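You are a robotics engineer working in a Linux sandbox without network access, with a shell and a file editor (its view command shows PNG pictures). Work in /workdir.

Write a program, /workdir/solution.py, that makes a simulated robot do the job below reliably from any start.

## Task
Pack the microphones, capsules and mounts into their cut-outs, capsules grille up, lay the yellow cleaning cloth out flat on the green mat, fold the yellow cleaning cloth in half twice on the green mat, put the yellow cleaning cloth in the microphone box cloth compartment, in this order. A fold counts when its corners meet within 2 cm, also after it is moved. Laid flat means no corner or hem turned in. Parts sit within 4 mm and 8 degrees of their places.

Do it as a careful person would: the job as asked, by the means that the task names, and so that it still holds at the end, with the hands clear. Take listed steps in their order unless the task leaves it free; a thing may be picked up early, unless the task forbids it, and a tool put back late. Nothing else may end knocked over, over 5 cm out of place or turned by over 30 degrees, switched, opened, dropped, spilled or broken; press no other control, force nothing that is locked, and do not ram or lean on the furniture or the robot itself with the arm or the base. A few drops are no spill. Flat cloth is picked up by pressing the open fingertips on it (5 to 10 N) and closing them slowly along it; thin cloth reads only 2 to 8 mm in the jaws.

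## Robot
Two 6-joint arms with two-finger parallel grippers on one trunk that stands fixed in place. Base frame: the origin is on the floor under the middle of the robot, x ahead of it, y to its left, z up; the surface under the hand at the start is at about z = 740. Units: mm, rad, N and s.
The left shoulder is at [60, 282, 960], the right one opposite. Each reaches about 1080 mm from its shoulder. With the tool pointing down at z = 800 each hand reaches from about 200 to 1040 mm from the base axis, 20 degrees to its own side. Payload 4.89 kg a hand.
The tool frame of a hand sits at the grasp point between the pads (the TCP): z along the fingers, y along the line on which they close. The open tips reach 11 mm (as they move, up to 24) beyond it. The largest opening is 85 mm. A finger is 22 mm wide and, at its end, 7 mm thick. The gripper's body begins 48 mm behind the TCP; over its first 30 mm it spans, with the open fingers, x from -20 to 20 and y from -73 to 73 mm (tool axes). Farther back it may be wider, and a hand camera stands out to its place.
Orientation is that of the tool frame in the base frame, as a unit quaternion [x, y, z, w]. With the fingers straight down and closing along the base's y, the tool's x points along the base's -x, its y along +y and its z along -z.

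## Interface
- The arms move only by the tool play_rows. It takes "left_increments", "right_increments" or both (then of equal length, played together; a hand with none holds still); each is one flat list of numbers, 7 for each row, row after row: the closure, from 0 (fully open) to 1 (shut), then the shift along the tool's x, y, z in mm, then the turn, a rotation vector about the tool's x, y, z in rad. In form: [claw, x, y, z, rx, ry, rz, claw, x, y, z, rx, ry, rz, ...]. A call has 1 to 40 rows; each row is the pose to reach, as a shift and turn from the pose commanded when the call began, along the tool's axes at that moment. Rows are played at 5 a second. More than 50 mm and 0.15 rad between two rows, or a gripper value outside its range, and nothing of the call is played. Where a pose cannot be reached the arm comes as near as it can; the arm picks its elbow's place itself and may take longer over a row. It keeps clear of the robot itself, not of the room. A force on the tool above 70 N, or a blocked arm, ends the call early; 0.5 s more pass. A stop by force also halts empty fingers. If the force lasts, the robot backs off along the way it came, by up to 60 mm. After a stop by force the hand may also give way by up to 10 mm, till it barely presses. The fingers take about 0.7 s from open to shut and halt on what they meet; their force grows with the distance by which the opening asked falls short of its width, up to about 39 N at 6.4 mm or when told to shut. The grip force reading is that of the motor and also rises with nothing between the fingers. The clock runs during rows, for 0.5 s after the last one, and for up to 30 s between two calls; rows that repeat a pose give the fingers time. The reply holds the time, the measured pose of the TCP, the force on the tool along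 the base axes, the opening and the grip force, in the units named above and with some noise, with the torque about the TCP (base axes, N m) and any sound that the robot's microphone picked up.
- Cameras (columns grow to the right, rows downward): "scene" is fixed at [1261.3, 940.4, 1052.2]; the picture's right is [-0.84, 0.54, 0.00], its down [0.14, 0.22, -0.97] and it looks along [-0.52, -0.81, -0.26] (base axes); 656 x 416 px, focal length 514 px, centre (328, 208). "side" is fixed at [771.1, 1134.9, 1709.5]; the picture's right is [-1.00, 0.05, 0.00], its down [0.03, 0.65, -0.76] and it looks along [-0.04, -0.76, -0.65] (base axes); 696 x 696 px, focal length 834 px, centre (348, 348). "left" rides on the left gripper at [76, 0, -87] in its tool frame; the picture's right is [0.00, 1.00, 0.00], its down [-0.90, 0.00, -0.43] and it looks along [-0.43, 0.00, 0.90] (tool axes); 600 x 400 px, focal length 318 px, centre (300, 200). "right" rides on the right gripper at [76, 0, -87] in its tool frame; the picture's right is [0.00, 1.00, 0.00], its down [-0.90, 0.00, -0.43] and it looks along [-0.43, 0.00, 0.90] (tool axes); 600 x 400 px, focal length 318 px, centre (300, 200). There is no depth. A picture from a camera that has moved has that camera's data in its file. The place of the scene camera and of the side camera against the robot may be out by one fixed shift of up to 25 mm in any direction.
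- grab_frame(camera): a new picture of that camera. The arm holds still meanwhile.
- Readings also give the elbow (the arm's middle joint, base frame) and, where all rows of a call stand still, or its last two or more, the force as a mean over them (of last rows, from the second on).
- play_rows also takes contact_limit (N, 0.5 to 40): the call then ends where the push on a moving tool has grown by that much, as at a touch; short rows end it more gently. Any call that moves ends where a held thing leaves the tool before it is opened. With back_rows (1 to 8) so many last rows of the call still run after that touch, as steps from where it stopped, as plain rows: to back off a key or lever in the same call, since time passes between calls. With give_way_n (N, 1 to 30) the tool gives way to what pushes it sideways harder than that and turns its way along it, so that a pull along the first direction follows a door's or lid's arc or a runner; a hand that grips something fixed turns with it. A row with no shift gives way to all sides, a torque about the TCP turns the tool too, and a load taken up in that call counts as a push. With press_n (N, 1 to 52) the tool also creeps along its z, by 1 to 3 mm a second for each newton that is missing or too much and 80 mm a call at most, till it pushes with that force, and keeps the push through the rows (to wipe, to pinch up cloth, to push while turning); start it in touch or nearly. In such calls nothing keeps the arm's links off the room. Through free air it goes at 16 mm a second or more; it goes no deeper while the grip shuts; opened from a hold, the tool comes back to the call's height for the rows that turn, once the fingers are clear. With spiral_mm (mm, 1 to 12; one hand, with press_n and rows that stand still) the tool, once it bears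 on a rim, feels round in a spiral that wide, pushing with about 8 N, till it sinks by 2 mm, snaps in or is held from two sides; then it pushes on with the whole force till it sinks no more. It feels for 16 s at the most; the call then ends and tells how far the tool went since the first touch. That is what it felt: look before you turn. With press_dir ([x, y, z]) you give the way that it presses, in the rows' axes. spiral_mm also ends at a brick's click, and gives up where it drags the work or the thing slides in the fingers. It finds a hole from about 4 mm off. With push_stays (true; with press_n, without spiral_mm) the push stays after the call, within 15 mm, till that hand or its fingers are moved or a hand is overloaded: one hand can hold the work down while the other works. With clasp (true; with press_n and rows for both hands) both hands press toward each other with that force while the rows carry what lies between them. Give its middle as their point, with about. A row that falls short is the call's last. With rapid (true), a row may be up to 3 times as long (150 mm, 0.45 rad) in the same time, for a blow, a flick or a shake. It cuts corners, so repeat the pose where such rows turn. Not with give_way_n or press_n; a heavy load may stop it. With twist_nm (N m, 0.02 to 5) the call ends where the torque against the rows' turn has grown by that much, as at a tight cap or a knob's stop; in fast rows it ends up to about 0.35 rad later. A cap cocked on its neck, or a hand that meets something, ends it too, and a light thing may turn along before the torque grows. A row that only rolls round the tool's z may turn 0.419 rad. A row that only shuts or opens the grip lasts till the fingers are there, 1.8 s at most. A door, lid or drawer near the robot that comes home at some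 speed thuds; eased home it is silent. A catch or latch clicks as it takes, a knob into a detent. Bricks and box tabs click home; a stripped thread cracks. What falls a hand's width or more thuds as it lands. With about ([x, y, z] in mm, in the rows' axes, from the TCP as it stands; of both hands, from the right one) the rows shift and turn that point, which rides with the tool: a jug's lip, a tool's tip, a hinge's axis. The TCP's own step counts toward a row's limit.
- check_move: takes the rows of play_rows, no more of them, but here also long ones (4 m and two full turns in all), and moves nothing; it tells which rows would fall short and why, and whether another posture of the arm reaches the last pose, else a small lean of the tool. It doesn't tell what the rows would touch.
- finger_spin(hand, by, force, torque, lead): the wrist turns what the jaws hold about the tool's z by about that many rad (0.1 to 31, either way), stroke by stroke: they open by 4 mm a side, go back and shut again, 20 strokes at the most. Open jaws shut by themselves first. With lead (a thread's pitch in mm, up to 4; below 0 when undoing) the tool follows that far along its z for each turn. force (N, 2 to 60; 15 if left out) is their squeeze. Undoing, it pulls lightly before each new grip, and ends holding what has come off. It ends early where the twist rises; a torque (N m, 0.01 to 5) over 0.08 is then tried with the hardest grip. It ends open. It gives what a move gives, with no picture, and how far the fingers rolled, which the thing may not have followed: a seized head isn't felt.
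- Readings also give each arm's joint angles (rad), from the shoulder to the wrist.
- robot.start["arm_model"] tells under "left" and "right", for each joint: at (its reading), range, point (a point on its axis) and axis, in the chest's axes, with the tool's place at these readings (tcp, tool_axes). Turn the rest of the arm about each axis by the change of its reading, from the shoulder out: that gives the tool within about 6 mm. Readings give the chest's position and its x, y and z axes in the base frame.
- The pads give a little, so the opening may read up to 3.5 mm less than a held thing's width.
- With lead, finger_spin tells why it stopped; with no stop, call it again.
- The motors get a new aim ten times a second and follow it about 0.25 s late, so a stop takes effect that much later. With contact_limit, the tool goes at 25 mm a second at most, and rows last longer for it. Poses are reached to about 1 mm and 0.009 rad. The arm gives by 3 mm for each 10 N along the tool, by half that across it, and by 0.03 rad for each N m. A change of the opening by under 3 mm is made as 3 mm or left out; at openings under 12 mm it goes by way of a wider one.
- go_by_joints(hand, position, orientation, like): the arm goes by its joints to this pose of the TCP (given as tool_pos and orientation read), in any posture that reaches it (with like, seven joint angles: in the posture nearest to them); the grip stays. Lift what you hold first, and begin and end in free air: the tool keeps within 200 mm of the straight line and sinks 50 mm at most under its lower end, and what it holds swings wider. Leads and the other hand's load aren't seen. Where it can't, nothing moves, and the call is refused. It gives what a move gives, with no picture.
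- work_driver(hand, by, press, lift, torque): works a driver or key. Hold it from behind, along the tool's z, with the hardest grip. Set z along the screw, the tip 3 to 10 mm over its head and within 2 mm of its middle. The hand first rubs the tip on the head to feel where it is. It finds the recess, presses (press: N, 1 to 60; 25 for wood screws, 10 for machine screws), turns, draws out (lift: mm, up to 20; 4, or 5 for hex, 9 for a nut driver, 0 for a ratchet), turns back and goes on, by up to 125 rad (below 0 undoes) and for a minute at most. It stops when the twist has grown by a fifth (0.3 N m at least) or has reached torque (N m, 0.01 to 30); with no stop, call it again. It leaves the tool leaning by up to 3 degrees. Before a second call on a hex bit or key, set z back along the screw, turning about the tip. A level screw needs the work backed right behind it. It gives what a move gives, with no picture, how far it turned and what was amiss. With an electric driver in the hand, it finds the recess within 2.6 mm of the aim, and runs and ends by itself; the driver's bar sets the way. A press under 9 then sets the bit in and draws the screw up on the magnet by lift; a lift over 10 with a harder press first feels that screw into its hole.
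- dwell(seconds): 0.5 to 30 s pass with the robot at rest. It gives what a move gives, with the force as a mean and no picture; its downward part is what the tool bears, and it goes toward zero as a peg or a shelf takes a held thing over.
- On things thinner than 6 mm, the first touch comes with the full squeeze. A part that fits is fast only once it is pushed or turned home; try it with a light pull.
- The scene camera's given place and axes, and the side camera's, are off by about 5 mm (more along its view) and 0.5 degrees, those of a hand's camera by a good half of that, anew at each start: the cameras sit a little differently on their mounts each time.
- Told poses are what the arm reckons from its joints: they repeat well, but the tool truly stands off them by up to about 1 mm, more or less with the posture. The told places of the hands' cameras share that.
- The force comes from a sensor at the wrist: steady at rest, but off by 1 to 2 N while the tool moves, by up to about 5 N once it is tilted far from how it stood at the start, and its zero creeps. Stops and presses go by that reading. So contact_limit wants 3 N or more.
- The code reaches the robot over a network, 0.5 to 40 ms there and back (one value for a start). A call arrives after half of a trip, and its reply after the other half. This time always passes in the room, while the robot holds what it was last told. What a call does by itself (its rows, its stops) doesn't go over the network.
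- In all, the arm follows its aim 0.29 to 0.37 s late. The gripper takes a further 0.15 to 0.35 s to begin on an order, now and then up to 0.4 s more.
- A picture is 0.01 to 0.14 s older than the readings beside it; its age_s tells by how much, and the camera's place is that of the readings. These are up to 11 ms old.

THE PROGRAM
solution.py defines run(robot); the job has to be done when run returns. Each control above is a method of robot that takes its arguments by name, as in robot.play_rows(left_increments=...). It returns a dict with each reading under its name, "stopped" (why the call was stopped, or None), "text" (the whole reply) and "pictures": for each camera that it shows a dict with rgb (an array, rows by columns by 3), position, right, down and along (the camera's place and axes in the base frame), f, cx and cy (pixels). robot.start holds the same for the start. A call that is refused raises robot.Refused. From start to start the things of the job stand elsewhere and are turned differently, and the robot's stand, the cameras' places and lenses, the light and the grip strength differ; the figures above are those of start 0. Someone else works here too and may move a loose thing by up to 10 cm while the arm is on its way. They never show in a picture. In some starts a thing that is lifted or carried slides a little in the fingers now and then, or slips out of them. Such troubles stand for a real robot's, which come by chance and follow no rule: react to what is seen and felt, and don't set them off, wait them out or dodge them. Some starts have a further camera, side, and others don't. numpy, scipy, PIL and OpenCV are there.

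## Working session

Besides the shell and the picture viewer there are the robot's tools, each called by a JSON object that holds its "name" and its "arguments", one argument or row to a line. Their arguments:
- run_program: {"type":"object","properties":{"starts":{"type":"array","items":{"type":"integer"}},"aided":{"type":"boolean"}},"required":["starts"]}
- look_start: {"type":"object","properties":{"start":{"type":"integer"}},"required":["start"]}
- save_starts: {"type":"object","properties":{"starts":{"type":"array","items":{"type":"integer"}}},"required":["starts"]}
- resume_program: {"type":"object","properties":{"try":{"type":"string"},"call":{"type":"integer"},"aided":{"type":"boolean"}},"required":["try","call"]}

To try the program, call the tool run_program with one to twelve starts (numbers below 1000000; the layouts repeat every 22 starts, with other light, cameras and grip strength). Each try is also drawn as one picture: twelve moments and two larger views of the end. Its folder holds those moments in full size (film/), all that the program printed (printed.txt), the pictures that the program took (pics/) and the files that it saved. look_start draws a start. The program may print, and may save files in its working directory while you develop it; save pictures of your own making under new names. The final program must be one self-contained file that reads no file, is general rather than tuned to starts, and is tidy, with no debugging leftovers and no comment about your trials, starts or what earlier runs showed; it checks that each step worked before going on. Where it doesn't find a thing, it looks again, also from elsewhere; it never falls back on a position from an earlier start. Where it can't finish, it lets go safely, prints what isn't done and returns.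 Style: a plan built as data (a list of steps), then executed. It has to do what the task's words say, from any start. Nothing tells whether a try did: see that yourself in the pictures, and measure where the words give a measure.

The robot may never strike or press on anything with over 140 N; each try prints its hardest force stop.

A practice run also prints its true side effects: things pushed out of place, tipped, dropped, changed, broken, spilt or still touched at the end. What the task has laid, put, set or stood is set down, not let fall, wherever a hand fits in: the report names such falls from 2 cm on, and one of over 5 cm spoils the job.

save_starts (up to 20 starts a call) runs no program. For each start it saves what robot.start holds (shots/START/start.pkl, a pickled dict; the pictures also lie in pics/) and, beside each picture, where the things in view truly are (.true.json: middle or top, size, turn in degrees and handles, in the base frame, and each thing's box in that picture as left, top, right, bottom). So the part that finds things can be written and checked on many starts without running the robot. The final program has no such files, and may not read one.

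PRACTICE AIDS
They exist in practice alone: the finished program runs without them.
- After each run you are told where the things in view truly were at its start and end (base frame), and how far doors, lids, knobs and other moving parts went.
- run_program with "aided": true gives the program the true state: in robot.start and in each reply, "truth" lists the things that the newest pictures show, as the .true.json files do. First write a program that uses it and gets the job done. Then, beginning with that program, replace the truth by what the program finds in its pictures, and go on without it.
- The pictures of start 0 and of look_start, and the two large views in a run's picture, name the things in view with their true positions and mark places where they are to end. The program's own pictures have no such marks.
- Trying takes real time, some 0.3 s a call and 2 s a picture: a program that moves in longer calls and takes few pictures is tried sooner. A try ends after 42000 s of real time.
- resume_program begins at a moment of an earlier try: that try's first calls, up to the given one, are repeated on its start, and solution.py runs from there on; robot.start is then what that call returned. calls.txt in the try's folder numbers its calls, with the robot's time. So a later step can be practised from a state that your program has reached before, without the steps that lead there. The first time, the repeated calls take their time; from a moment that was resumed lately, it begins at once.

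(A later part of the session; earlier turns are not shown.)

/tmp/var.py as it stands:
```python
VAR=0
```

View /workdir/v/a.jpg

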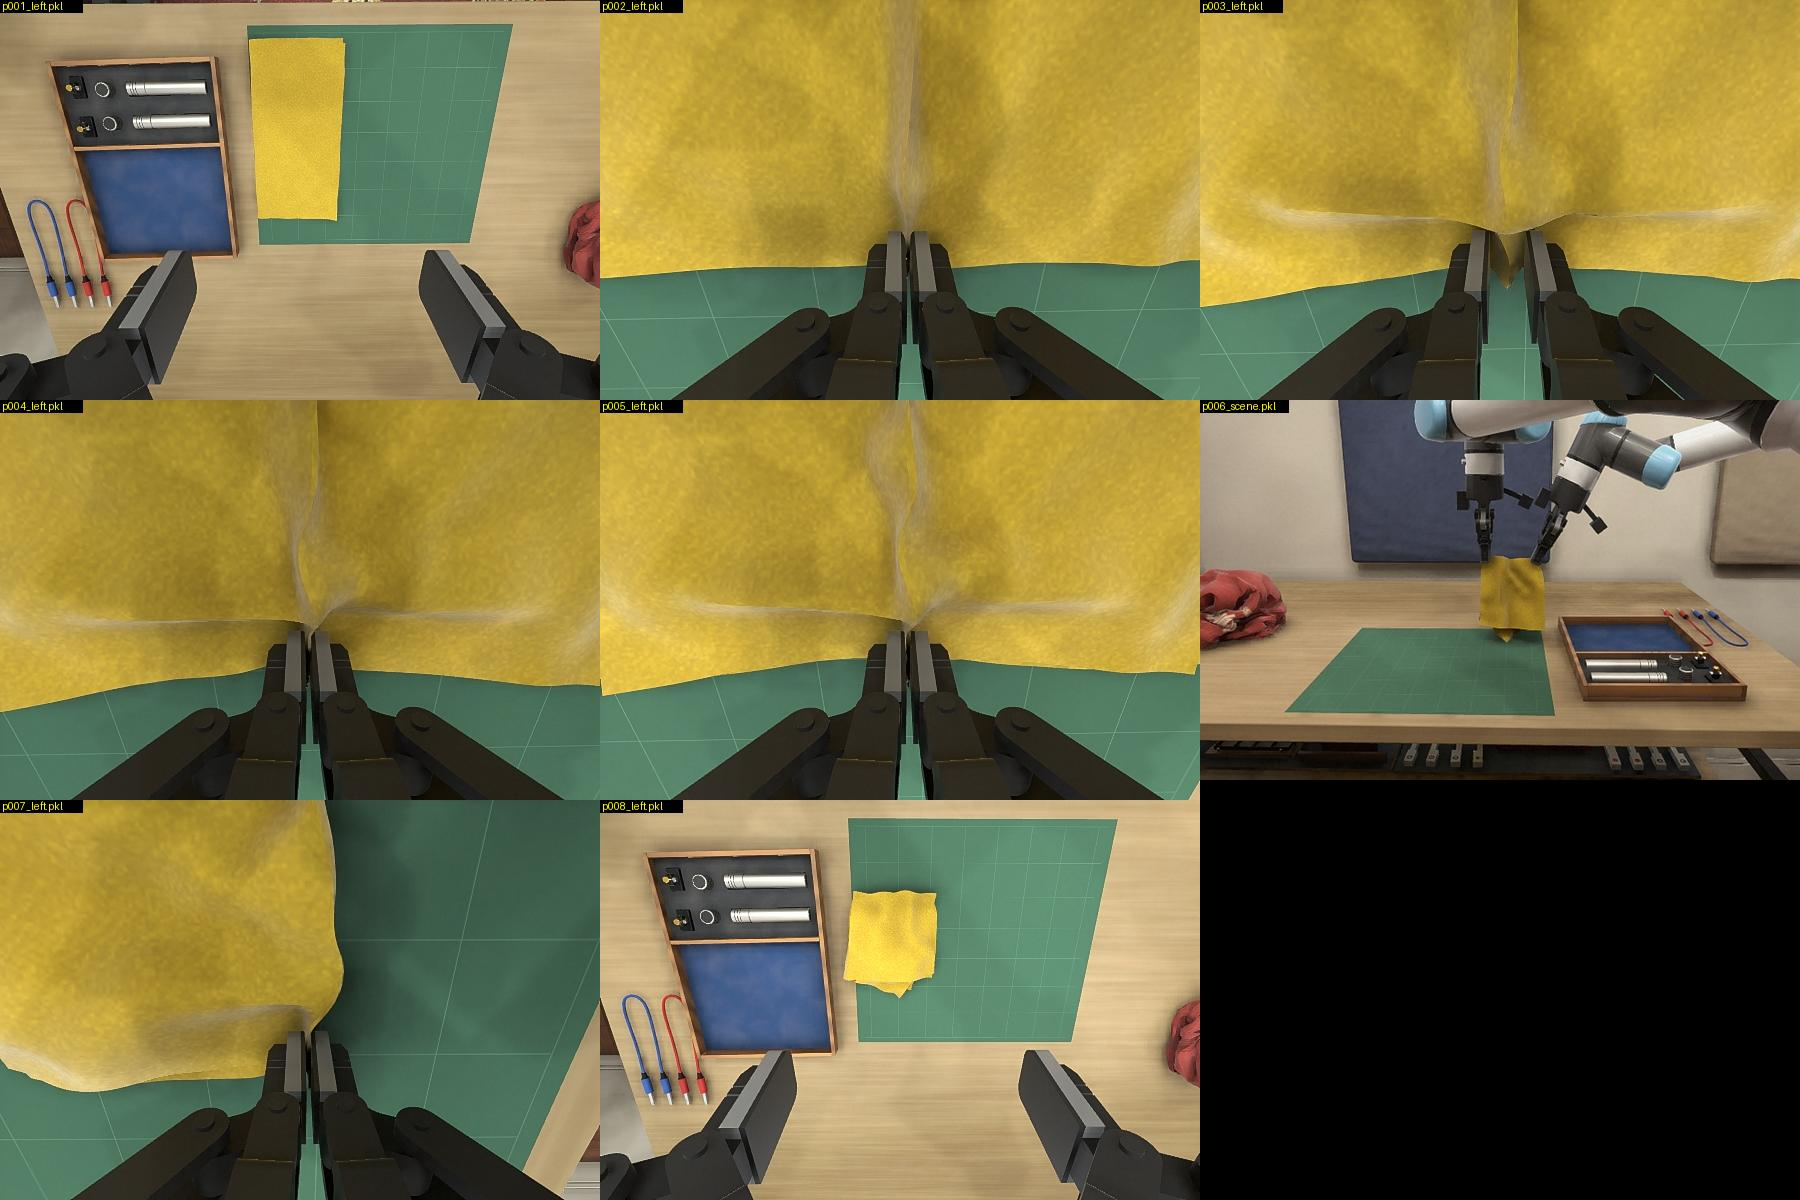

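```bash
cd /workdir; ls; wc -l src/*.py exp*.py
```

```text
cyc.py
dv.py
exp1.py
exp10.py
exp11.py
exp12.py
exp13.py
exp14.py
exp15.py
exp16.py
exp17.py
exp18.py
exp19.py
exp2.py
exp3.py
exp4.py
exp5.py
exp6.py
exp7.py
exp8.py
exp9.py
exph.py
exphead.py
fake.py
fake2.py
fake3.py
fake4.py
fake5.py
lastpics.py
lay.py
mk.sh
mont.py
pics
reach.py
runs
shots
show.py
solution.py
src
st.py
start0
t1.py
t10.py
t11.py
t12.py
t13.py
t14.py
t15.py
t16.py
t17.py
t18.py
t2.py
t3.py
t4.py
t5.py
t6.py
t7.py
t8.py
t9.py
tools_summary.py
v
var.sh
   109 src/base.py
   127 src/cloth.py
    32 src/dev.py
   274 src/job.py
   108 src/job2.py
   399 src/job3.py
   138 src/kit.py
   210 src/motion.py
   188 src/vision.py
    30 exp1.py
   106 exp10.py
    44 exp11.py
    24 exp12.py
     2 exp13.py
    14 exp14.py
    30 exp15.py
     7 exp16.py
    24 exp17.py
    15 exp18.py
    16 exp19.py
    16 exp2.py
    14 exp3.py
   133 exp4.py
    23 exp5.py
    19 exp6.py
    42 exp7.py
    13 exp8.py
   115 exp9.py
    46 exph.py
    54 exphead.py
  2372 total
```

```bash
cd /workdir; cat src/job3.py
```

```text
# ---------------------------------------------------------------- handling the cloth

LAYER = 2.0                       # the cloth's thickness
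RIGHT_HEM = -194.0                # the mat's y at which the cloth's right side is to lie
FRONT_EDGE = -220.0               # the mat's x at which the table ends
Hold = namedtuple("Hold", "spot line width cost lean", defaults=[0.0, np.zeros(3)])       # a pinch; its line points to the finger nearer the edge
Grip = namedtuple("Grip", "hold tip axes twist last_axes")


def shortening(opening):
    """How far the fingertips stand back at this opening."""
    return 56.7 - np.sqrt(57.0 ** 2 - (opening / 2 - 6.0) ** 2)


def edge_drop(axes, opening=0.0):
    """How far the lowest edge of the fingers lies under the point between their tips."""
    return 11 * abs(axes[2, 0]) + (7 + opening / 2) * abs(axes[2, 1]) - shortening(opening)


def holds_at(corner, wish):
    """Pinches with both fingertips on this tip of the outline; best is a closing line turned by `wish` from its middle."""
    half, holds = np.clip(corner.angle / 2, 0.55, 0.95), []
    normals = np.array([heading(angle_of(corner.out) + sign * (np.pi / 2 - half)) for sign in (1, -1)])
    for swing in np.radians([-45, -22, 0, 22, 45]):
        line = angle_of(corner.out) + swing
        insets = (V["width"] / 2 + 7) * abs(normals @ heading(line)) + 11 * abs(normals @ heading(line + np.pi / 2)) + V["deeper"]
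        spot = corner.point[:2] - np.linalg.solve(normals[:, :2], insets)
        holds.append(Hold(at(spot, TABLE), line, V["width"], 0.6 * abs(swing - wish)))
    return sorted(holds, key=lambda hold: hold.cost)


def inset(corner, hold, twist):
    """From the tip to the finger that stays, when both are turned so far."""
    return turn(UP * twist) @ at(hold.spot - hold.width / 2 * heading(hold.line) - corner.point, 0)


def descent(end, way, length, run_up):
    """Points along which a hanging cloth is drawn down, so that its lower edge is swept back and it lies without slack."""
    return [end - way * back + UP * up for back, up in ((length + run_up, length + 12), (length - 25, length - 38), (30, 24), (0, 0))]


class Job3(Job2):
    laid = []
    trail = None

    def plan(self, moves):
        """moves: for each hand its possible holds, the turn and the points of its way. The best grips, or None."""
        options = []
        for hand, (holds, twist, points) in moves.items():
            arm, own = self.arms[hand], []
            dodges = (0.0,) if len(moves) == 1 else (0.0, 0.16, -0.16, 0.32, -0.32)
            for hold, side, dodge in itertools.product(holds, (np.pi / 2, -np.pi / 2), dodges):
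                yaw = hold.line + side
                wish = hold.lean @ heading(yaw)
                if V.get("outward") and wish > 0:
                    continue
                dodge += wish
                lean = arm.upright(hold.spot, yaw, dodge)
                if lean is None or not self.may_pinch(hold.spot):
                    continue
                axes = tool_down(yaw, lean)
                last_axes = tool_down(yaw + twist, arm.upright(points[-1], yaw + twist, dodge, max(0.36, abs(wish))) or dodge)
                tip = hold.spot + heading(yaw) * np.clip(60 * lean, -8, 8) + UP * edge_drop(axes, hold.width)
                poses = [(tip, axes)] + [(point, arm.stretched(point, last_axes)) for point in points]
                rolls = np.array([arm.posture(*pose)[1] for pose in poses])
                if all(arm.reaches(*pose) for pose in poses) and (len(moves) == 1 or np.ptp(rolls) < 3.0):
                    cost = hold.cost + 1.5 * abs(lean - wish) + abs(np.hypot(*poses[-1][1][2, :2]) - abs(wish)) + 0.05 * abs(rolls).max() + 0.2 * np.ptp(rolls)
                    own.append((cost, Grip(hold, tip, axes, twist, last_axes), poses))
            options.append(own)
        for choice in sorted(itertools.product(*options), key=lambda choice: sum(option[0] for option in choice)):
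            ways = {hand: option[2] for hand, option in zip(moves, choice)}
            if len(moves) == 1 or self.rig.apart(ways) and self.rig.apart(self.rig.rows(
                    {hand: [(way[0][0] + UP * 70, way[0][1])] + way for hand, way in ways.items()}, 45.0)):
                return {hand: option[1] for hand, option in zip(moves, choice)}
        return None

    def may_pinch(self, spot):
        return clearance(spot, self.box, BOX_HALF) > 30 and within(self.mat, spot)[0] > FRONT_EDGE + 33

    def run_up(self, ends, way, length):
        """The longest run-up for a descent that the hands can reach."""
        for run_up in (75, 60, 45, 35, 25):
            starts = {hand: descent(end, way, length, run_up)[0] for hand, end in ends.items()}
            if all(self.arms[hand].reaches(start, self.arms[hand].stretched(start, tool_down(0.0))) for hand, start in starts.items()):
                return run_up
        return 15

    def holds(self, hand):
        return self.arms[hand].opening == 0 and self.rig.read(hand, "opening") > 0.25 and self.rig.read(hand, "grip_force") > 1.5

    def pinch(self, grips, layers=1, slide=1.0):
        """Presses the open fingertips on the cloth and shuts them; with `slide` the inner finger stays in its place."""
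        rig, missing = self.rig, list(grips)
        for attempt in range(3):
            rows, ways = {}, {}
            for hand in missing:
                hold, tip, axes = grips[hand][:3]
                width, out = hold.width + 4 * attempt, slide * heading(hold.line)
                tip = tip + UP * (LAYER * layers + 1) - 4 * attempt * out
                ways[hand] = [(at(self.arms[hand].tip, max(self.arms[hand].tip[2], TABLE + 60)),), (tip + UP * 70, axes, width),
                              (tip + UP * 28,), (tip + UP * 9,), (tip,)]
                rows[hand] = [(tip - out * (width - opening) / 2, axes, opening)
                              for opening in [width] * 5 + list(np.linspace(width, 0, V["steps"] + 1)[1:]) + [0.0]]
            if rig.move(**ways):
                break
            if V["torque"]:
                rig.play({hand: own[:5] for hand, own in rows.items()}, press_n=V["force"] + attempt, push_stays=True)
                log("TORQUE", {hand: (rig.read(hand, "force")[2], round(float(np.array(rig.read(hand, "ft_torque")) @ heading(grips[hand].hold.line + np.pi / 2)), 3)) for hand in missing})
                rows = {hand: [(at(tip, self.arms[hand].tip[2]), axes, o) for tip, axes, o in own[3:]] for hand, own in rows.items()}
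            rig.play(rows, press_n=V["force"] + attempt)
            self.pressed = {hand: self.arms[hand].tip.copy() for hand in missing}
            if layers != 2 or "mend" not in V:
                rig.move(step=8, hold=1, **{hand: [(self.arms[hand].tip + UP * 12,)] for hand in missing})
            log("PINCH", attempt, layers, {hand: (rig.read(hand, "opening"), rig.read(hand, "grip_force"), round(57 * np.hypot(*grips[hand].axes[2, :2]))) for hand in missing})
            for hand in missing:
                self.arms[hand].sync(rig.reply)
            missing = [hand for hand in missing if not self.holds(hand)]
            if not missing:
                return True
            rig.move(**{hand: [(None, None, 36.0)] for hand in missing})
        self.set_down(grips)
        return False

    def set_down(self, hands):
        """Lets go and lifts the hands clear; a cloth that hangs from one of them is first drawn down on the mat."""
        holder = next((hand for hand in hands if self.holds(hand) and self.arms[hand].tip[2] > TABLE + 60), None)
        if self.arms["left"].tip[2] < TABLE + 200 and min(within(self.mat, self.arms[hand].tip)[0] for hand in hands) < -120:
            holder = next((hand for hand in hands if self.holds(hand)), None)
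        free = [hand for hand in hands if hand != holder]
        if free:
            self.rig.move(**{hand: [(None, None, 36.0)] for hand in free})
            self.rig.move(**{hand: [(self.arms[hand].tip + UP * 70,)] + [self.rest_pose(hand)] * bool(holder) for hand in free})
        if holder:
            arm, end = self.arms[holder], self.on_mat(self.front() + 60, RIGHT_HEM + 45, LAYER + 4)
            self.rig.move(step=35, **{holder: [(at(arm.tip, TABLE + 380),)] + [
                self.low(holder, point, arm.axes) for point in descent(end, -heading(self.mat[2]), 280, 20)]})
            self.rig.move(**{holder: [(None, None, 36.0)]})
            self.rig.move(**{holder: [(arm.tip + UP * 70,)]})
            self.cloth, self.laid, self.trail = self.on_mat(0, -120), [], heading(self.mat[2])

    def shake(self, hands):
        rows = {hand: [(self.arms[hand].tip + UP * rise + heading(self.mat[2]) * ahead, self.arms[hand].axes, 0.0)
                       for rise, ahead in [(50, 0), (50, 0), (-40, 0), (-40, 0)] * 2 + [(0, -45), (0, -45), (0, 45), (0, 45)] * 2 + [(0, 0)] * 3]
                for hand in hands}
        rows = {hand: [(tip, self.arms[hand].stretched(tip, axes), 0.0) for tip, axes, _ in own] for hand, own in rows.items()}
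        return self.rig.play(rows, rapid=True)

    def low(self, hand, point, axes, opening=0.0):
        """The pose in which the lowest edge of the fingers is as high as this point."""
        axes = self.arms[hand].stretched(point, axes)
        return point + UP * edge_drop(axes, opening), axes, opening

    def carry(self, grips, ways, step=30.0):
        """Brings the pinched cloth along the ways; if it is lost, sets down what is left."""
        stopped = self.rig.move(step=step, hold=1, **{hand: [self.low(hand, point, grips[hand].last_axes) for point in way]
                                                      for hand, way in ways.items()})
        if stopped or not all(map(self.holds, grips)):
            log("LOST", stopped, [self.rig.read(hand, "opening") for hand in grips])
            self.set_down(grips)
            return False
        return True

    def sweep(self, grips, ends):
        """Lets go, and brushes the pinched ridge down toward the edge with the inner finger."""
        ways = {}
        for hand, grip in grips.items():
            out, width = heading(grip.hold.line + grip.twist), grip.hold.width
            ways[hand] = [self.low(hand, ends[hand] + out * share * width * V["sweep"], grip.last_axes, 16.0) for share in (0, 0, 0, 0, 0.15, 0.3, 0.5, 0.75, 1)]
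            ways[hand] += [(ways[hand][-1][0] + UP * rise,) for rise in (10, 35, 75)]
        if self.rig.move(**ways):
            self.set_down(grips)

    def unpinch(self, grips):
        """Opens under a light press, the inner finger at rest, so that the outer one draws the pinched ridge flat."""
        rows = {}
        for hand, grip in grips.items():
            arm, out, wide = self.arms[hand], heading(grip.hold.line + grip.twist), grip.hold.width + V["wide"]
            rows[hand] = [(arm.tip + out * opening / 2 + UP * (edge_drop(arm.axes, opening) - edge_drop(arm.axes)), arm.axes, opening)
                          for opening in [0, 0, 0, 6, 12, 12, *np.arange(18, wide, 6), wide, wide]]
        stopped = self.rig.play(rows, press_n=4)
        log("UNPINCH", stopped)
        for hand in grips:
            self.arms[hand].opening = max(self.arms[hand].opening, 20.0)
        self.rig.move(step=20, **{hand: [(self.arms[hand].tip + UP * 10,), (self.arms[hand].tip + UP * 70,)] for hand in grips})

    def release(self, grips, ends):
        self.unpinch(grips) if V["release"] == "unpinch" else self.sweep(grips, ends)

    # ------------------------------------------------------------ laying it flat

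    def front(self):
        """The mat's x at which the cloth's near side is to lie."""
        return next((x for x in np.arange(-178, -110, 8.0) if self.arms["left"].reaches(self.on_mat(x + 38, 60), tool_down(0), 40)), -110)

    def draw(self, corner):
        """Draws the cloth out by this tip to the mat's right side, where both hands reach it."""
        goal, way = self.on_mat(self.front() + 230, RIGHT_HEM - 12, LAYER + V["h0"]), heading(self.mat[2] - 1.25)
        along = at(goal - corner.point, 0)
        dragged = np.linalg.norm(along) > 80 and unit(along) @ corner.out > V["drag"] and unit(along) @ way > 0.4
        holds, twist = holds_at(corner, V["wish1"]), wrap(angle_of(way) - angle_of(corner.out))

        def points(hold):
            end = goal + inset(corner, hold, twist)
            if dragged:
                return [hold.spot + 0.25 * (end - hold.spot) + UP * 45, end - way * 30 + UP * 24, end]
            return [at((hold.spot + self.on_mat(-60, 0)) / 2, TABLE + 390)] + descent(end, way, 340, 25)

        grips = self.plan({"left": (holds, twist, points(holds[0]))})
        if grips is None:
            return False
        log("DRAW", within(self.mat, corner.point)[:2].round().tolist(), round(trueness(corner), 2), dragged)
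        course = points(grips["left"].hold)
        if self.pinch(grips) and self.carry(grips, {"left": course}, 35.0):
            self.release(grips, {"left": course[-1]})
            self.cloth, self.laid, self.trail = (goal + self.on_mat(-60, 150)) / 2, [(goal, trueness(corner))], -way
        return True

    def spread(self, left, right, sense):
        """Hangs the cloth from these two tips, stretches it and draws it down flat; False if the hands can't take them.

        With sense -1 it is drawn toward the robot, with +1 away from it, over the table's edge, which combs it out.
        """
        rig, way, corners = self.rig, sense * heading(self.mat[2]), {"left": left, "right": right}
        aside = heading(self.mat[2] + np.pi / 2)
        twist = wrap(angle_of(aside) - angle_of(left.point - right.point))
        holds = {"left": holds_at(left, sense * V["wish"]), "right": holds_at(right, -sense * V["wish"])}
        front = self.front()

        def ways(holds, span):
            insets = {hand: inset(corners[hand], holds[hand], twist) for hand in HANDS}
            back = {hand: np.clip(-way @ insets[hand], 10, 45) for hand in HANDS}
            y = RIGHT_HEM + np.clip(aside @ insets["right"], 25, 45)
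            ends = {hand: self.on_mat(front + SIDE / 2 + sense * (SIDE / 2 - back[hand]), y + span * (hand == "left"), LAYER + V["h0"])
                    for hand in HANDS}
            length = SIDE - np.mean(list(back.values()))
            if sense > 0 and front < -150:
                edge = front + length - FRONT_EDGE
                course = [(edge + 40, 150), (edge - 25, 40), (30, 24), (0, 0)]
                return {hand: [end - way * back + UP * up for back, up in [(edge - 120, length + 65), (edge + 40, length + 65)] + course]
                        for hand, end in ends.items()}
            run_up = self.run_up(ends, way, length)
            return {hand: [end - way * 200 + UP * (length + 65)] + descent(end, way, length, run_up) for hand, end in ends.items()}

        span = np.clip(np.linalg.norm(left.point - right.point) - 90, 120, SIDE - 105)
        points = ways({hand: own[0] for hand, own in holds.items()}, span)
        grips = self.plan({hand: (holds[hand], twist, points[hand]) for hand in HANDS})
        if grips is None:
            return False
        log("SPREAD", sense, [(within(self.mat, c.point)[:2].round().tolist(), round(trueness(c), 2), round(np.degrees(wrap(grips[h].hold.line - angle_of(c.out))))) for h, c in corners.items()])
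        holds = {hand: grip.hold for hand, grip in grips.items()}
        if not self.pinch(grips):
            return True
        if rig.move(step=35, **{hand: [(self.arms[hand].tip + UP * 90,)] for hand in HANDS}) and self.set_down(HANDS) is None:
            return True
        if not self.carry(grips, {hand: points[:1] for hand, points in ways(holds, span).items()}, 35.0):
            return True
        taut = rig.move(step=4, options={"contact_limit": 3}, left=[(ways(holds, SIDE - 45)["left"][0],)])
        for hand in HANDS:
            self.arms[hand].sync(rig.reply)
        span = aside @ (self.arms["left"].tip - self.arms["right"].tip) - V["slack"]
        log("WIDTH", round(span), bool(taut), [rig.read(hand, "opening") for hand in HANDS])
        points = ways(holds, span)
        if V["closeups"]:
            rig.picture("scene")
        if V["shake"]:
            log("SHAKE", self.shake(HANDS))
            rig.picture("scene")
        if self.carry(grips, {hand: own[1:] for hand, own in points.items()}):
            self.release(grips, {hand: own[-1] for hand, own in points.items()})
            self.laid = [(points[hand][-1] - inset(corners[hand], holds[hand], twist), self.sureness(corners[hand])) for hand in HANDS]
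            self.cloth, self.trail = self.on_mat(front + SIDE / 2, RIGHT_HEM + SIDE / 2), -way
        return True

    def sureness(self, corner, outline=None):
        """From 0 to 1: how sure it is that this tip is a corner: by its looks, now or when it was taken, or as the one that hung lowest."""
        signs = [trueness(corner)] + [0.7 * was for point, was in self.laid if np.linalg.norm((point - corner.point)[:2]) < 30]
        if outline is not None and self.trail is not None and corner.angle < 2.6:
            signs.append(0.45 * np.exp(-(((outline - corner.point) @ self.trail).max() / 50) ** 2))
        return max(signs)

    def openings(self, outline, random):
        """What could be done to open the cloth further, as (worth, step, tips), the most promising first."""
        corners, found = corners_of(outline), []
        if area_of(outline) > 0.85 * SIDE ** 2:
            square = quadrangle(outline, self.mat)
            near_right, far_right, far_left, near_left = (corner._replace(point=corner.point - max(corner.gap - 5, 0) * corner.out) for corner in square)
            held_far = self.trail is not None and self.trail @ heading(self.mat[2]) < -0.9
            comb = max(near_right.gap, near_left.gap) > 9 and not held_far
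            for worth, tips in ((9.0, (near_right, far_right, -1)), (8.0 + 2 * comb, (far_left, far_right, 1))):
                if abs(np.linalg.norm(tips[0].point - tips[1].point) - SIDE) < 60:
                    found.append((worth, self.spread, tips))
        for corner in corners:
            sure = self.sureness(corner, outline)
            found.append((sure - 0.3 + 0.2 * random.random(), self.draw, (corner,)))
            ahead = np.roll(outline, -np.linalg.norm(outline - corner.point, axis=1).argmin(), 0)
            for sense, path in ((-1, ahead[::-1]), (1, ahead)):
                for other in corners * (sense < 0) + [edge_point(path, 200.0, sense)]:
                    chord = other.point - corner.point
                    edge = path[:np.linalg.norm(path - other.point, axis=1).argmin() + 1]
                    length, inward = np.linalg.norm(chord), sense * np.cross(UP, unit(chord))
                    if not 130 < length < SIDE + 20 or np.mean((outline - corner.point) @ inward > 0) < 0.6:
                        continue
                    straight = np.exp(-(abs((edge - corner.point) @ inward).max() / 14) ** 2)
                    again = sum(np.linalg.norm((point - tip.point)[:2]) < 50 for point, _ in self.laid for tip in (corner, other)) > 1
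                    worth = (sure + self.sureness(other, outline) + 0.3 * length / SIDE - 1.5 * again + 0.2 * random.random()
                             + 0.4 * straight * (length / SIDE + (length > SIDE - 30)))
                    first, second = (corner, other)[::sense]
                    found += [(worth, self.spread, (first, second, -1)), (worth, self.spread, (second, first, 1))]
        return sorted(found, key=lambda move: -move[0])

    # ------------------------------------------------------------ folding

    def drape(self, spots, middle, way, length, layers, width, boxed=False):
        """Pinches up a ridge through the spots, hangs the cloth from it and lays it down so that the ridge leads this way."""
        line, spots = spots
        start = np.mean(list(spots.values()), 0)
        twist = wrap(angle_of(way) - line)
        ends = {hand: middle + turn(UP * twist) @ (spot - start) for hand, spot in spots.items()}
        run_up = V["boxrun"] if boxed else self.run_up(ends, way, length)
        ways = {hand: descent(end, way, length, run_up) for hand, end in ends.items()}
        leans = {hand: unit(start - spot) * V.get("lean%d%s" % (layers, hand), V["lean%d" % layers]) for hand, spot in spots.items()}
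        grips = self.plan({hand: ([Hold(at(spot, TABLE), line, width, 0.0, leans[hand])], twist, ways[hand]) for hand, spot in spots.items()})
        log("DRAPE", run_up, grips is not None and round(np.degrees(twist)))
        if grips is None:
            return None
        ends = {hand: middle + turn(UP * twist) @ at(grip.tip - start + V["taut"] * unit(spots[hand] - start), 0) for hand, grip in grips.items()}
        ways = {hand: descent(end, way, length, run_up) for hand, end in ends.items()}
        before = {hand: grip.tip for hand, grip in grips.items()}
        if layers == 2 and "prepare" in V:
            grips = V["prepare"](self, grips)
        if not self.pinch(grips, layers, V["slide%d" % layers]):
            return False
        if layers == 2 and "mend" in V:
            grips = V["mend"](self, grips)
        ends = {hand: ends[hand] + turn(UP * twist) @ at(grip.tip - before[hand], 0) for hand, grip in grips.items()}
        ways = {hand: descent(end, way, length, run_up) for hand, end in ends.items()}
        if V["closeups"] and layers > 1:
            self.rig.picture("left")
        start = np.mean([self.arms[hand].tip for hand in grips], 0)
        goal = np.mean([own[0] for own in ways.values()], 0)
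        rise = goal[2] + (45 if boxed else 15)
        if self.rig.move(step=28, **{hand: [(at(start + share * (goal - start) + turn(UP * share * twist) @ (self.arms[hand].tip - start), rise),
                                                None if share == 0 else grips[hand].last_axes if share == 1 else turn(UP * share * twist) @ grips[hand].axes)
                                               for share in np.linspace(0, 1, 2 + int(abs(twist) / 0.3))] for hand in grips}):
            self.set_down(grips)
            return False
        if V["closeups"]:
            self.rig.picture("scene")
        if not self.carry(grips, ways, 25.0):
            return False
        if V["closeups"]:
            self.rig.picture("left")
        self.last = grips, ends
        if layers == 2 and V["release2"] == "plain":
            opened = {hand: self.low(hand, ends[hand] + way * 13, grip.last_axes, 26.0) for hand, grip in grips.items()}
            self.rig.move(step=5, hold=1, **{hand: [pose] for hand, pose in opened.items()})
            self.rig.move(step=15, **{hand: [(pose[0] + UP * 70,)] for hand, pose in opened.items()})
        else:
            self.unpinch(grips) if boxed and V["boxrelease"] == "unpinch" else self.sweep(grips, ends)
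        return True

    @staticmethod
    def across(right, left, insets=(17, 17)):
        """The closing line and the spots of two pinches near the ends of this stretch."""
        along = unit(left - right)
        return angle_of(along) + np.pi / 2, {"left": left - along * insets[1], "right": right + along * insets[0]}

    def halve(self, outline, layers):
        """Folds the cloth so that its near side meets its far side."""
        near_right, far_right, far_left, near_left = (corner.point for corner in quadrangle(outline, self.mat))
        length = np.linalg.norm(far_right + far_left - near_right - near_left) / 4
        shift = unit(far_right + far_left - near_right - near_left) * V["shift%d" % layers]
        spots = self.across((near_right + far_right) / 2 + shift, (near_left + far_left) / 2 + shift, (17, 17) if layers == 1 else (V["in2r"], V["in2"]))
        height = 2 * layers * LAYER + 0.7
        if layers == 1:
            middle, way = self.on_mat(max(self.front() + 150, -20), RIGHT_HEM + 11, height), -heading(self.mat[2] + np.pi / 2)
        else:
            middle, way = self.on_mat(-70, RIGHT_HEM + 72, height), -heading(self.mat[2])
        done = self.drape(spots, middle, way, length - 19 - layers, layers, V["width%d" % layers])
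        self.cloth = middle - 60 * way
        return done

    def stow(self, outline):
        """Takes the folded cloth by its second fold and draws it over the rim into the compartment."""
        near_right, far_right, far_left, near_left = (corner.point for corner in quadrangle(outline, self.mat))
        length = np.linalg.norm(far_right + far_left - near_right - near_left) / 2 - V["bite"]
        inward = np.cross(unit(near_left - near_right), UP) * (V["bite"] - V["width4"] / 2)
        line, spots = self.across(near_right + inward, near_left + inward, V["in4"])
        self.inspect()
        for quarter in sorted(range(4), key=lambda quarter: abs(wrap(self.box[2] + quarter * np.pi / 2 - line - 0.7)) + (0, 0.9, 0, 0.6)[quarter]):
            way = heading(self.box[2] + quarter * np.pi / 2)
            middle = placed(self.box, [0, COMPARTMENT, FLOOR + 4 * LAYER + 0.7]) + way * (length - V["bite"]) / 2
            done = self.drape((line, spots), middle, way, length + 2, 4, V["width4"], True)
            if done is not None:
                self.cloth = middle
                return done
        return None
```

```bash
cd /workdir; cat exph.py exp19.py; cat var.sh mk.sh
```

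```text
V=dict(width=32,deeper=3,wish=0.785,wish1=0.0,force=8,torque=True,steps=6,sweep=0.9,wide=24,closeups=True,release='unpinch',h0=1.0,drag=0.2,across=0,over=0,slack=4,shake=False,in2=6,carry='two',boxrun=85,boxrelease='sweep',slide1=0.,slide2=0.,slide4=1.,width1=40,width2=44,width4=44,in2r=7,lean1=0.,lean2=0.44,lean4=0.16,taut=1.5,release2='plain',shift1=0,shift2=0,bite=24,in4=(15,15))
def truth(job):
    T=job.rig.robot.thing('yellow cleaning cloth')
    return (within(job.mat,np.array(T[0]['own_corners'],float)),T[0]['lies_open'],T[0]['top_z']-740) if T else (np.zeros((4,3)),0,0)
def stage(job,name,outline=None):
    c,o,z=truth(job)
    d=dict(name=name,pic=job.rig.robot.n,t=job.rig.robot.t,true=c.round().tolist(),open=o,top=z)
    if outline is not None:
        q=quadrangle(outline,job.mat); d.update(area=round(area_of(outline)/292**2,3),quad=[within(job.mat,k.point)[:2].round().tolist() for k in q],gaps=[round(k.gap,1) for k in q])
    log('STAGE',d)
def view(job,name):
    o=job.see_cloth(); stage(job,name,o); return o
def run(robot):
    try: main(DevRobot(robot))
    except Exception as e:
        import traceback; log(traceback.format_exc()); print('EXC',repr(e)[:100])
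def nearest(job,o,x,y): return min(quadrangle(o,job.mat),key=lambda k:np.linalg.norm(k.point-job.on_mat(x,y)))
def resumed(robot):
    s7=robot.start['time']>150
    job=Job3(robot); err=[-3.1,-3.3,0.6,0.17,0.09,0] if s7 else [-2.4,0.4,1,0,0.45,0.11]
    job.errors['left']=np.r_[err[:3],np.radians(err[3:])]
    job.mat=np.r_[845,279,np.radians(-45)]; job.box=np.r_[586,29,np.radians(-134)] if s7 else np.r_[507,20,np.radians(-49)]
    job.cloth=job.on_mat(-40,-40); return job
def solid(k): return k._replace(point=k.point-k.out*max(0,k.gap-5))
def cycle(job,o,name):
    q=quadrangle(o,job.mat); job.spread(solid(q[0]),solid(q[1])); return view(job,name)
def good(job,o):
    if area_of(o)/292**2<0.975: return False
    q=quadrangle(o,job.mat); P=within(job.mat,np.array([k.point for k in q]))
    return all(280<k.lengths[0]<310 and abs(k.angle-np.pi/2)<0.09 and k.gap<V.get('gap',9) for k in q) and (abs(P[:,:2])<np.add(MAT_HALF,8)).all() and abs(P[:2,1]-RIGHT_HEM).max()<25
def flatten(job,n,vary=None):
    import random; rnd=random.Random(1)
    for it in range(n+1):
        o=view(job,'look')
        if good(job,o) or it==n: return o
        if vary: vary(rnd)
        if not any(step(*tips) for _,step,tips in job.openings(o,rnd)): log('NOTHING'); return o
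def folds(job,o):
    if not job.halve(o,1): return False
    o=view(job,'fold1')
    if V['closeups']: job.look('left',job.cloth,330,job.mat[2])
    if not job.halve(o,2): return False
    o=view(job,'fold2')
    if V['closeups']: job.look('left',job.cloth,260,job.mat[2])
    ok=job.stow(o); job.inspect(); stage(job,'stowed'); return ok
def main(robot):
    job=Job3(robot); job.errors['left']=np.r_[-3.3,0.2,2.5,np.radians([-0.25,0.2,0.26])]; job.mat=np.r_[846.3,348.7,np.radians(-45)]; job.box=np.r_[607,68,np.radians(-134)]
    job.cloth=job.on_mat(-20,-120); V['outward']=True; width=44
    rig=job.rig; o=job.see_cloth(); q=quadrangle(o,job.mat)
    ax=unit(q[1].point+q[2].point-q[0].point-q[3].point); ay=np.cross(UP,ax); mid=np.mean([k.point for k in q],0)
    spots={'left':(q[2].point+q[3].point)/2-ay*8,'right':(q[0].point+q[1].point)/2+ay*10}; line=angle_of(-ax)
    grips=job.plan({h:([Hold(at(s,TABLE),line,width,0.,unit(mid-s)*0.16)],0.,[at(s,TABLE+20)]) for h,s in spots.items()})
    T={h:g.tip+UP*5 for h,g in grips.items()}
    rig.move(**{h:[(at(job.arms[h].tip,max(job.arms[h].tip[2],TABLE+60)),),(T[h]+UP*70,g.axes,width),(T[h]+UP*28,),(T[h]+UP*9,),(T[h],)] for h,g in grips.items()})
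    rig.play({h:[(T[h],g.axes,width)]*5 for h,g in grips.items()},press_n=7,push_stays=True)
    for ws in ([44,38,32],[32,26,20],[20,16,12],[12,8,8],[8,4.5,4.5]):
        rig.play({h:[(job.arms[h].tip,g.axes,w) for w in ws] for h,g in grips.items()},press_n=7,push_stays=True); rig.picture('left')
    rig.move(step=8,hold=1,**{h:[(job.arms[h].tip+UP*16,None,4.5)] for h in HANDS}); rig.picture('left')
    rig.move(step=20,hold=1,**{h:[(job.arms[h].tip+UP*45,None,4.5)] for h in HANDS}); rig.picture('left')
    rig.move(hold=2,**{h:[(None,None,0.)] for h in HANDS}); rig.picture('left')
    rig.move(step=25,hold=1,**{h:[(job.arms[h].tip+UP*100,None,0.)] for h in HANDS}); rig.picture('left'); rig.picture('scene')
#!/bin/bash
# var.sh expN.py "dict(...)"
echo "VAR=$2" > /tmp/var.py; ./mk.sh exph.py /tmp/var.py $1
#!/bin/sh
cd /workdir; cat src/motion.py src/vision.py src/kit.py src/cloth.py src/job.py src/job2.py src/job3.py src/dev.py "$@" > solution.py
```

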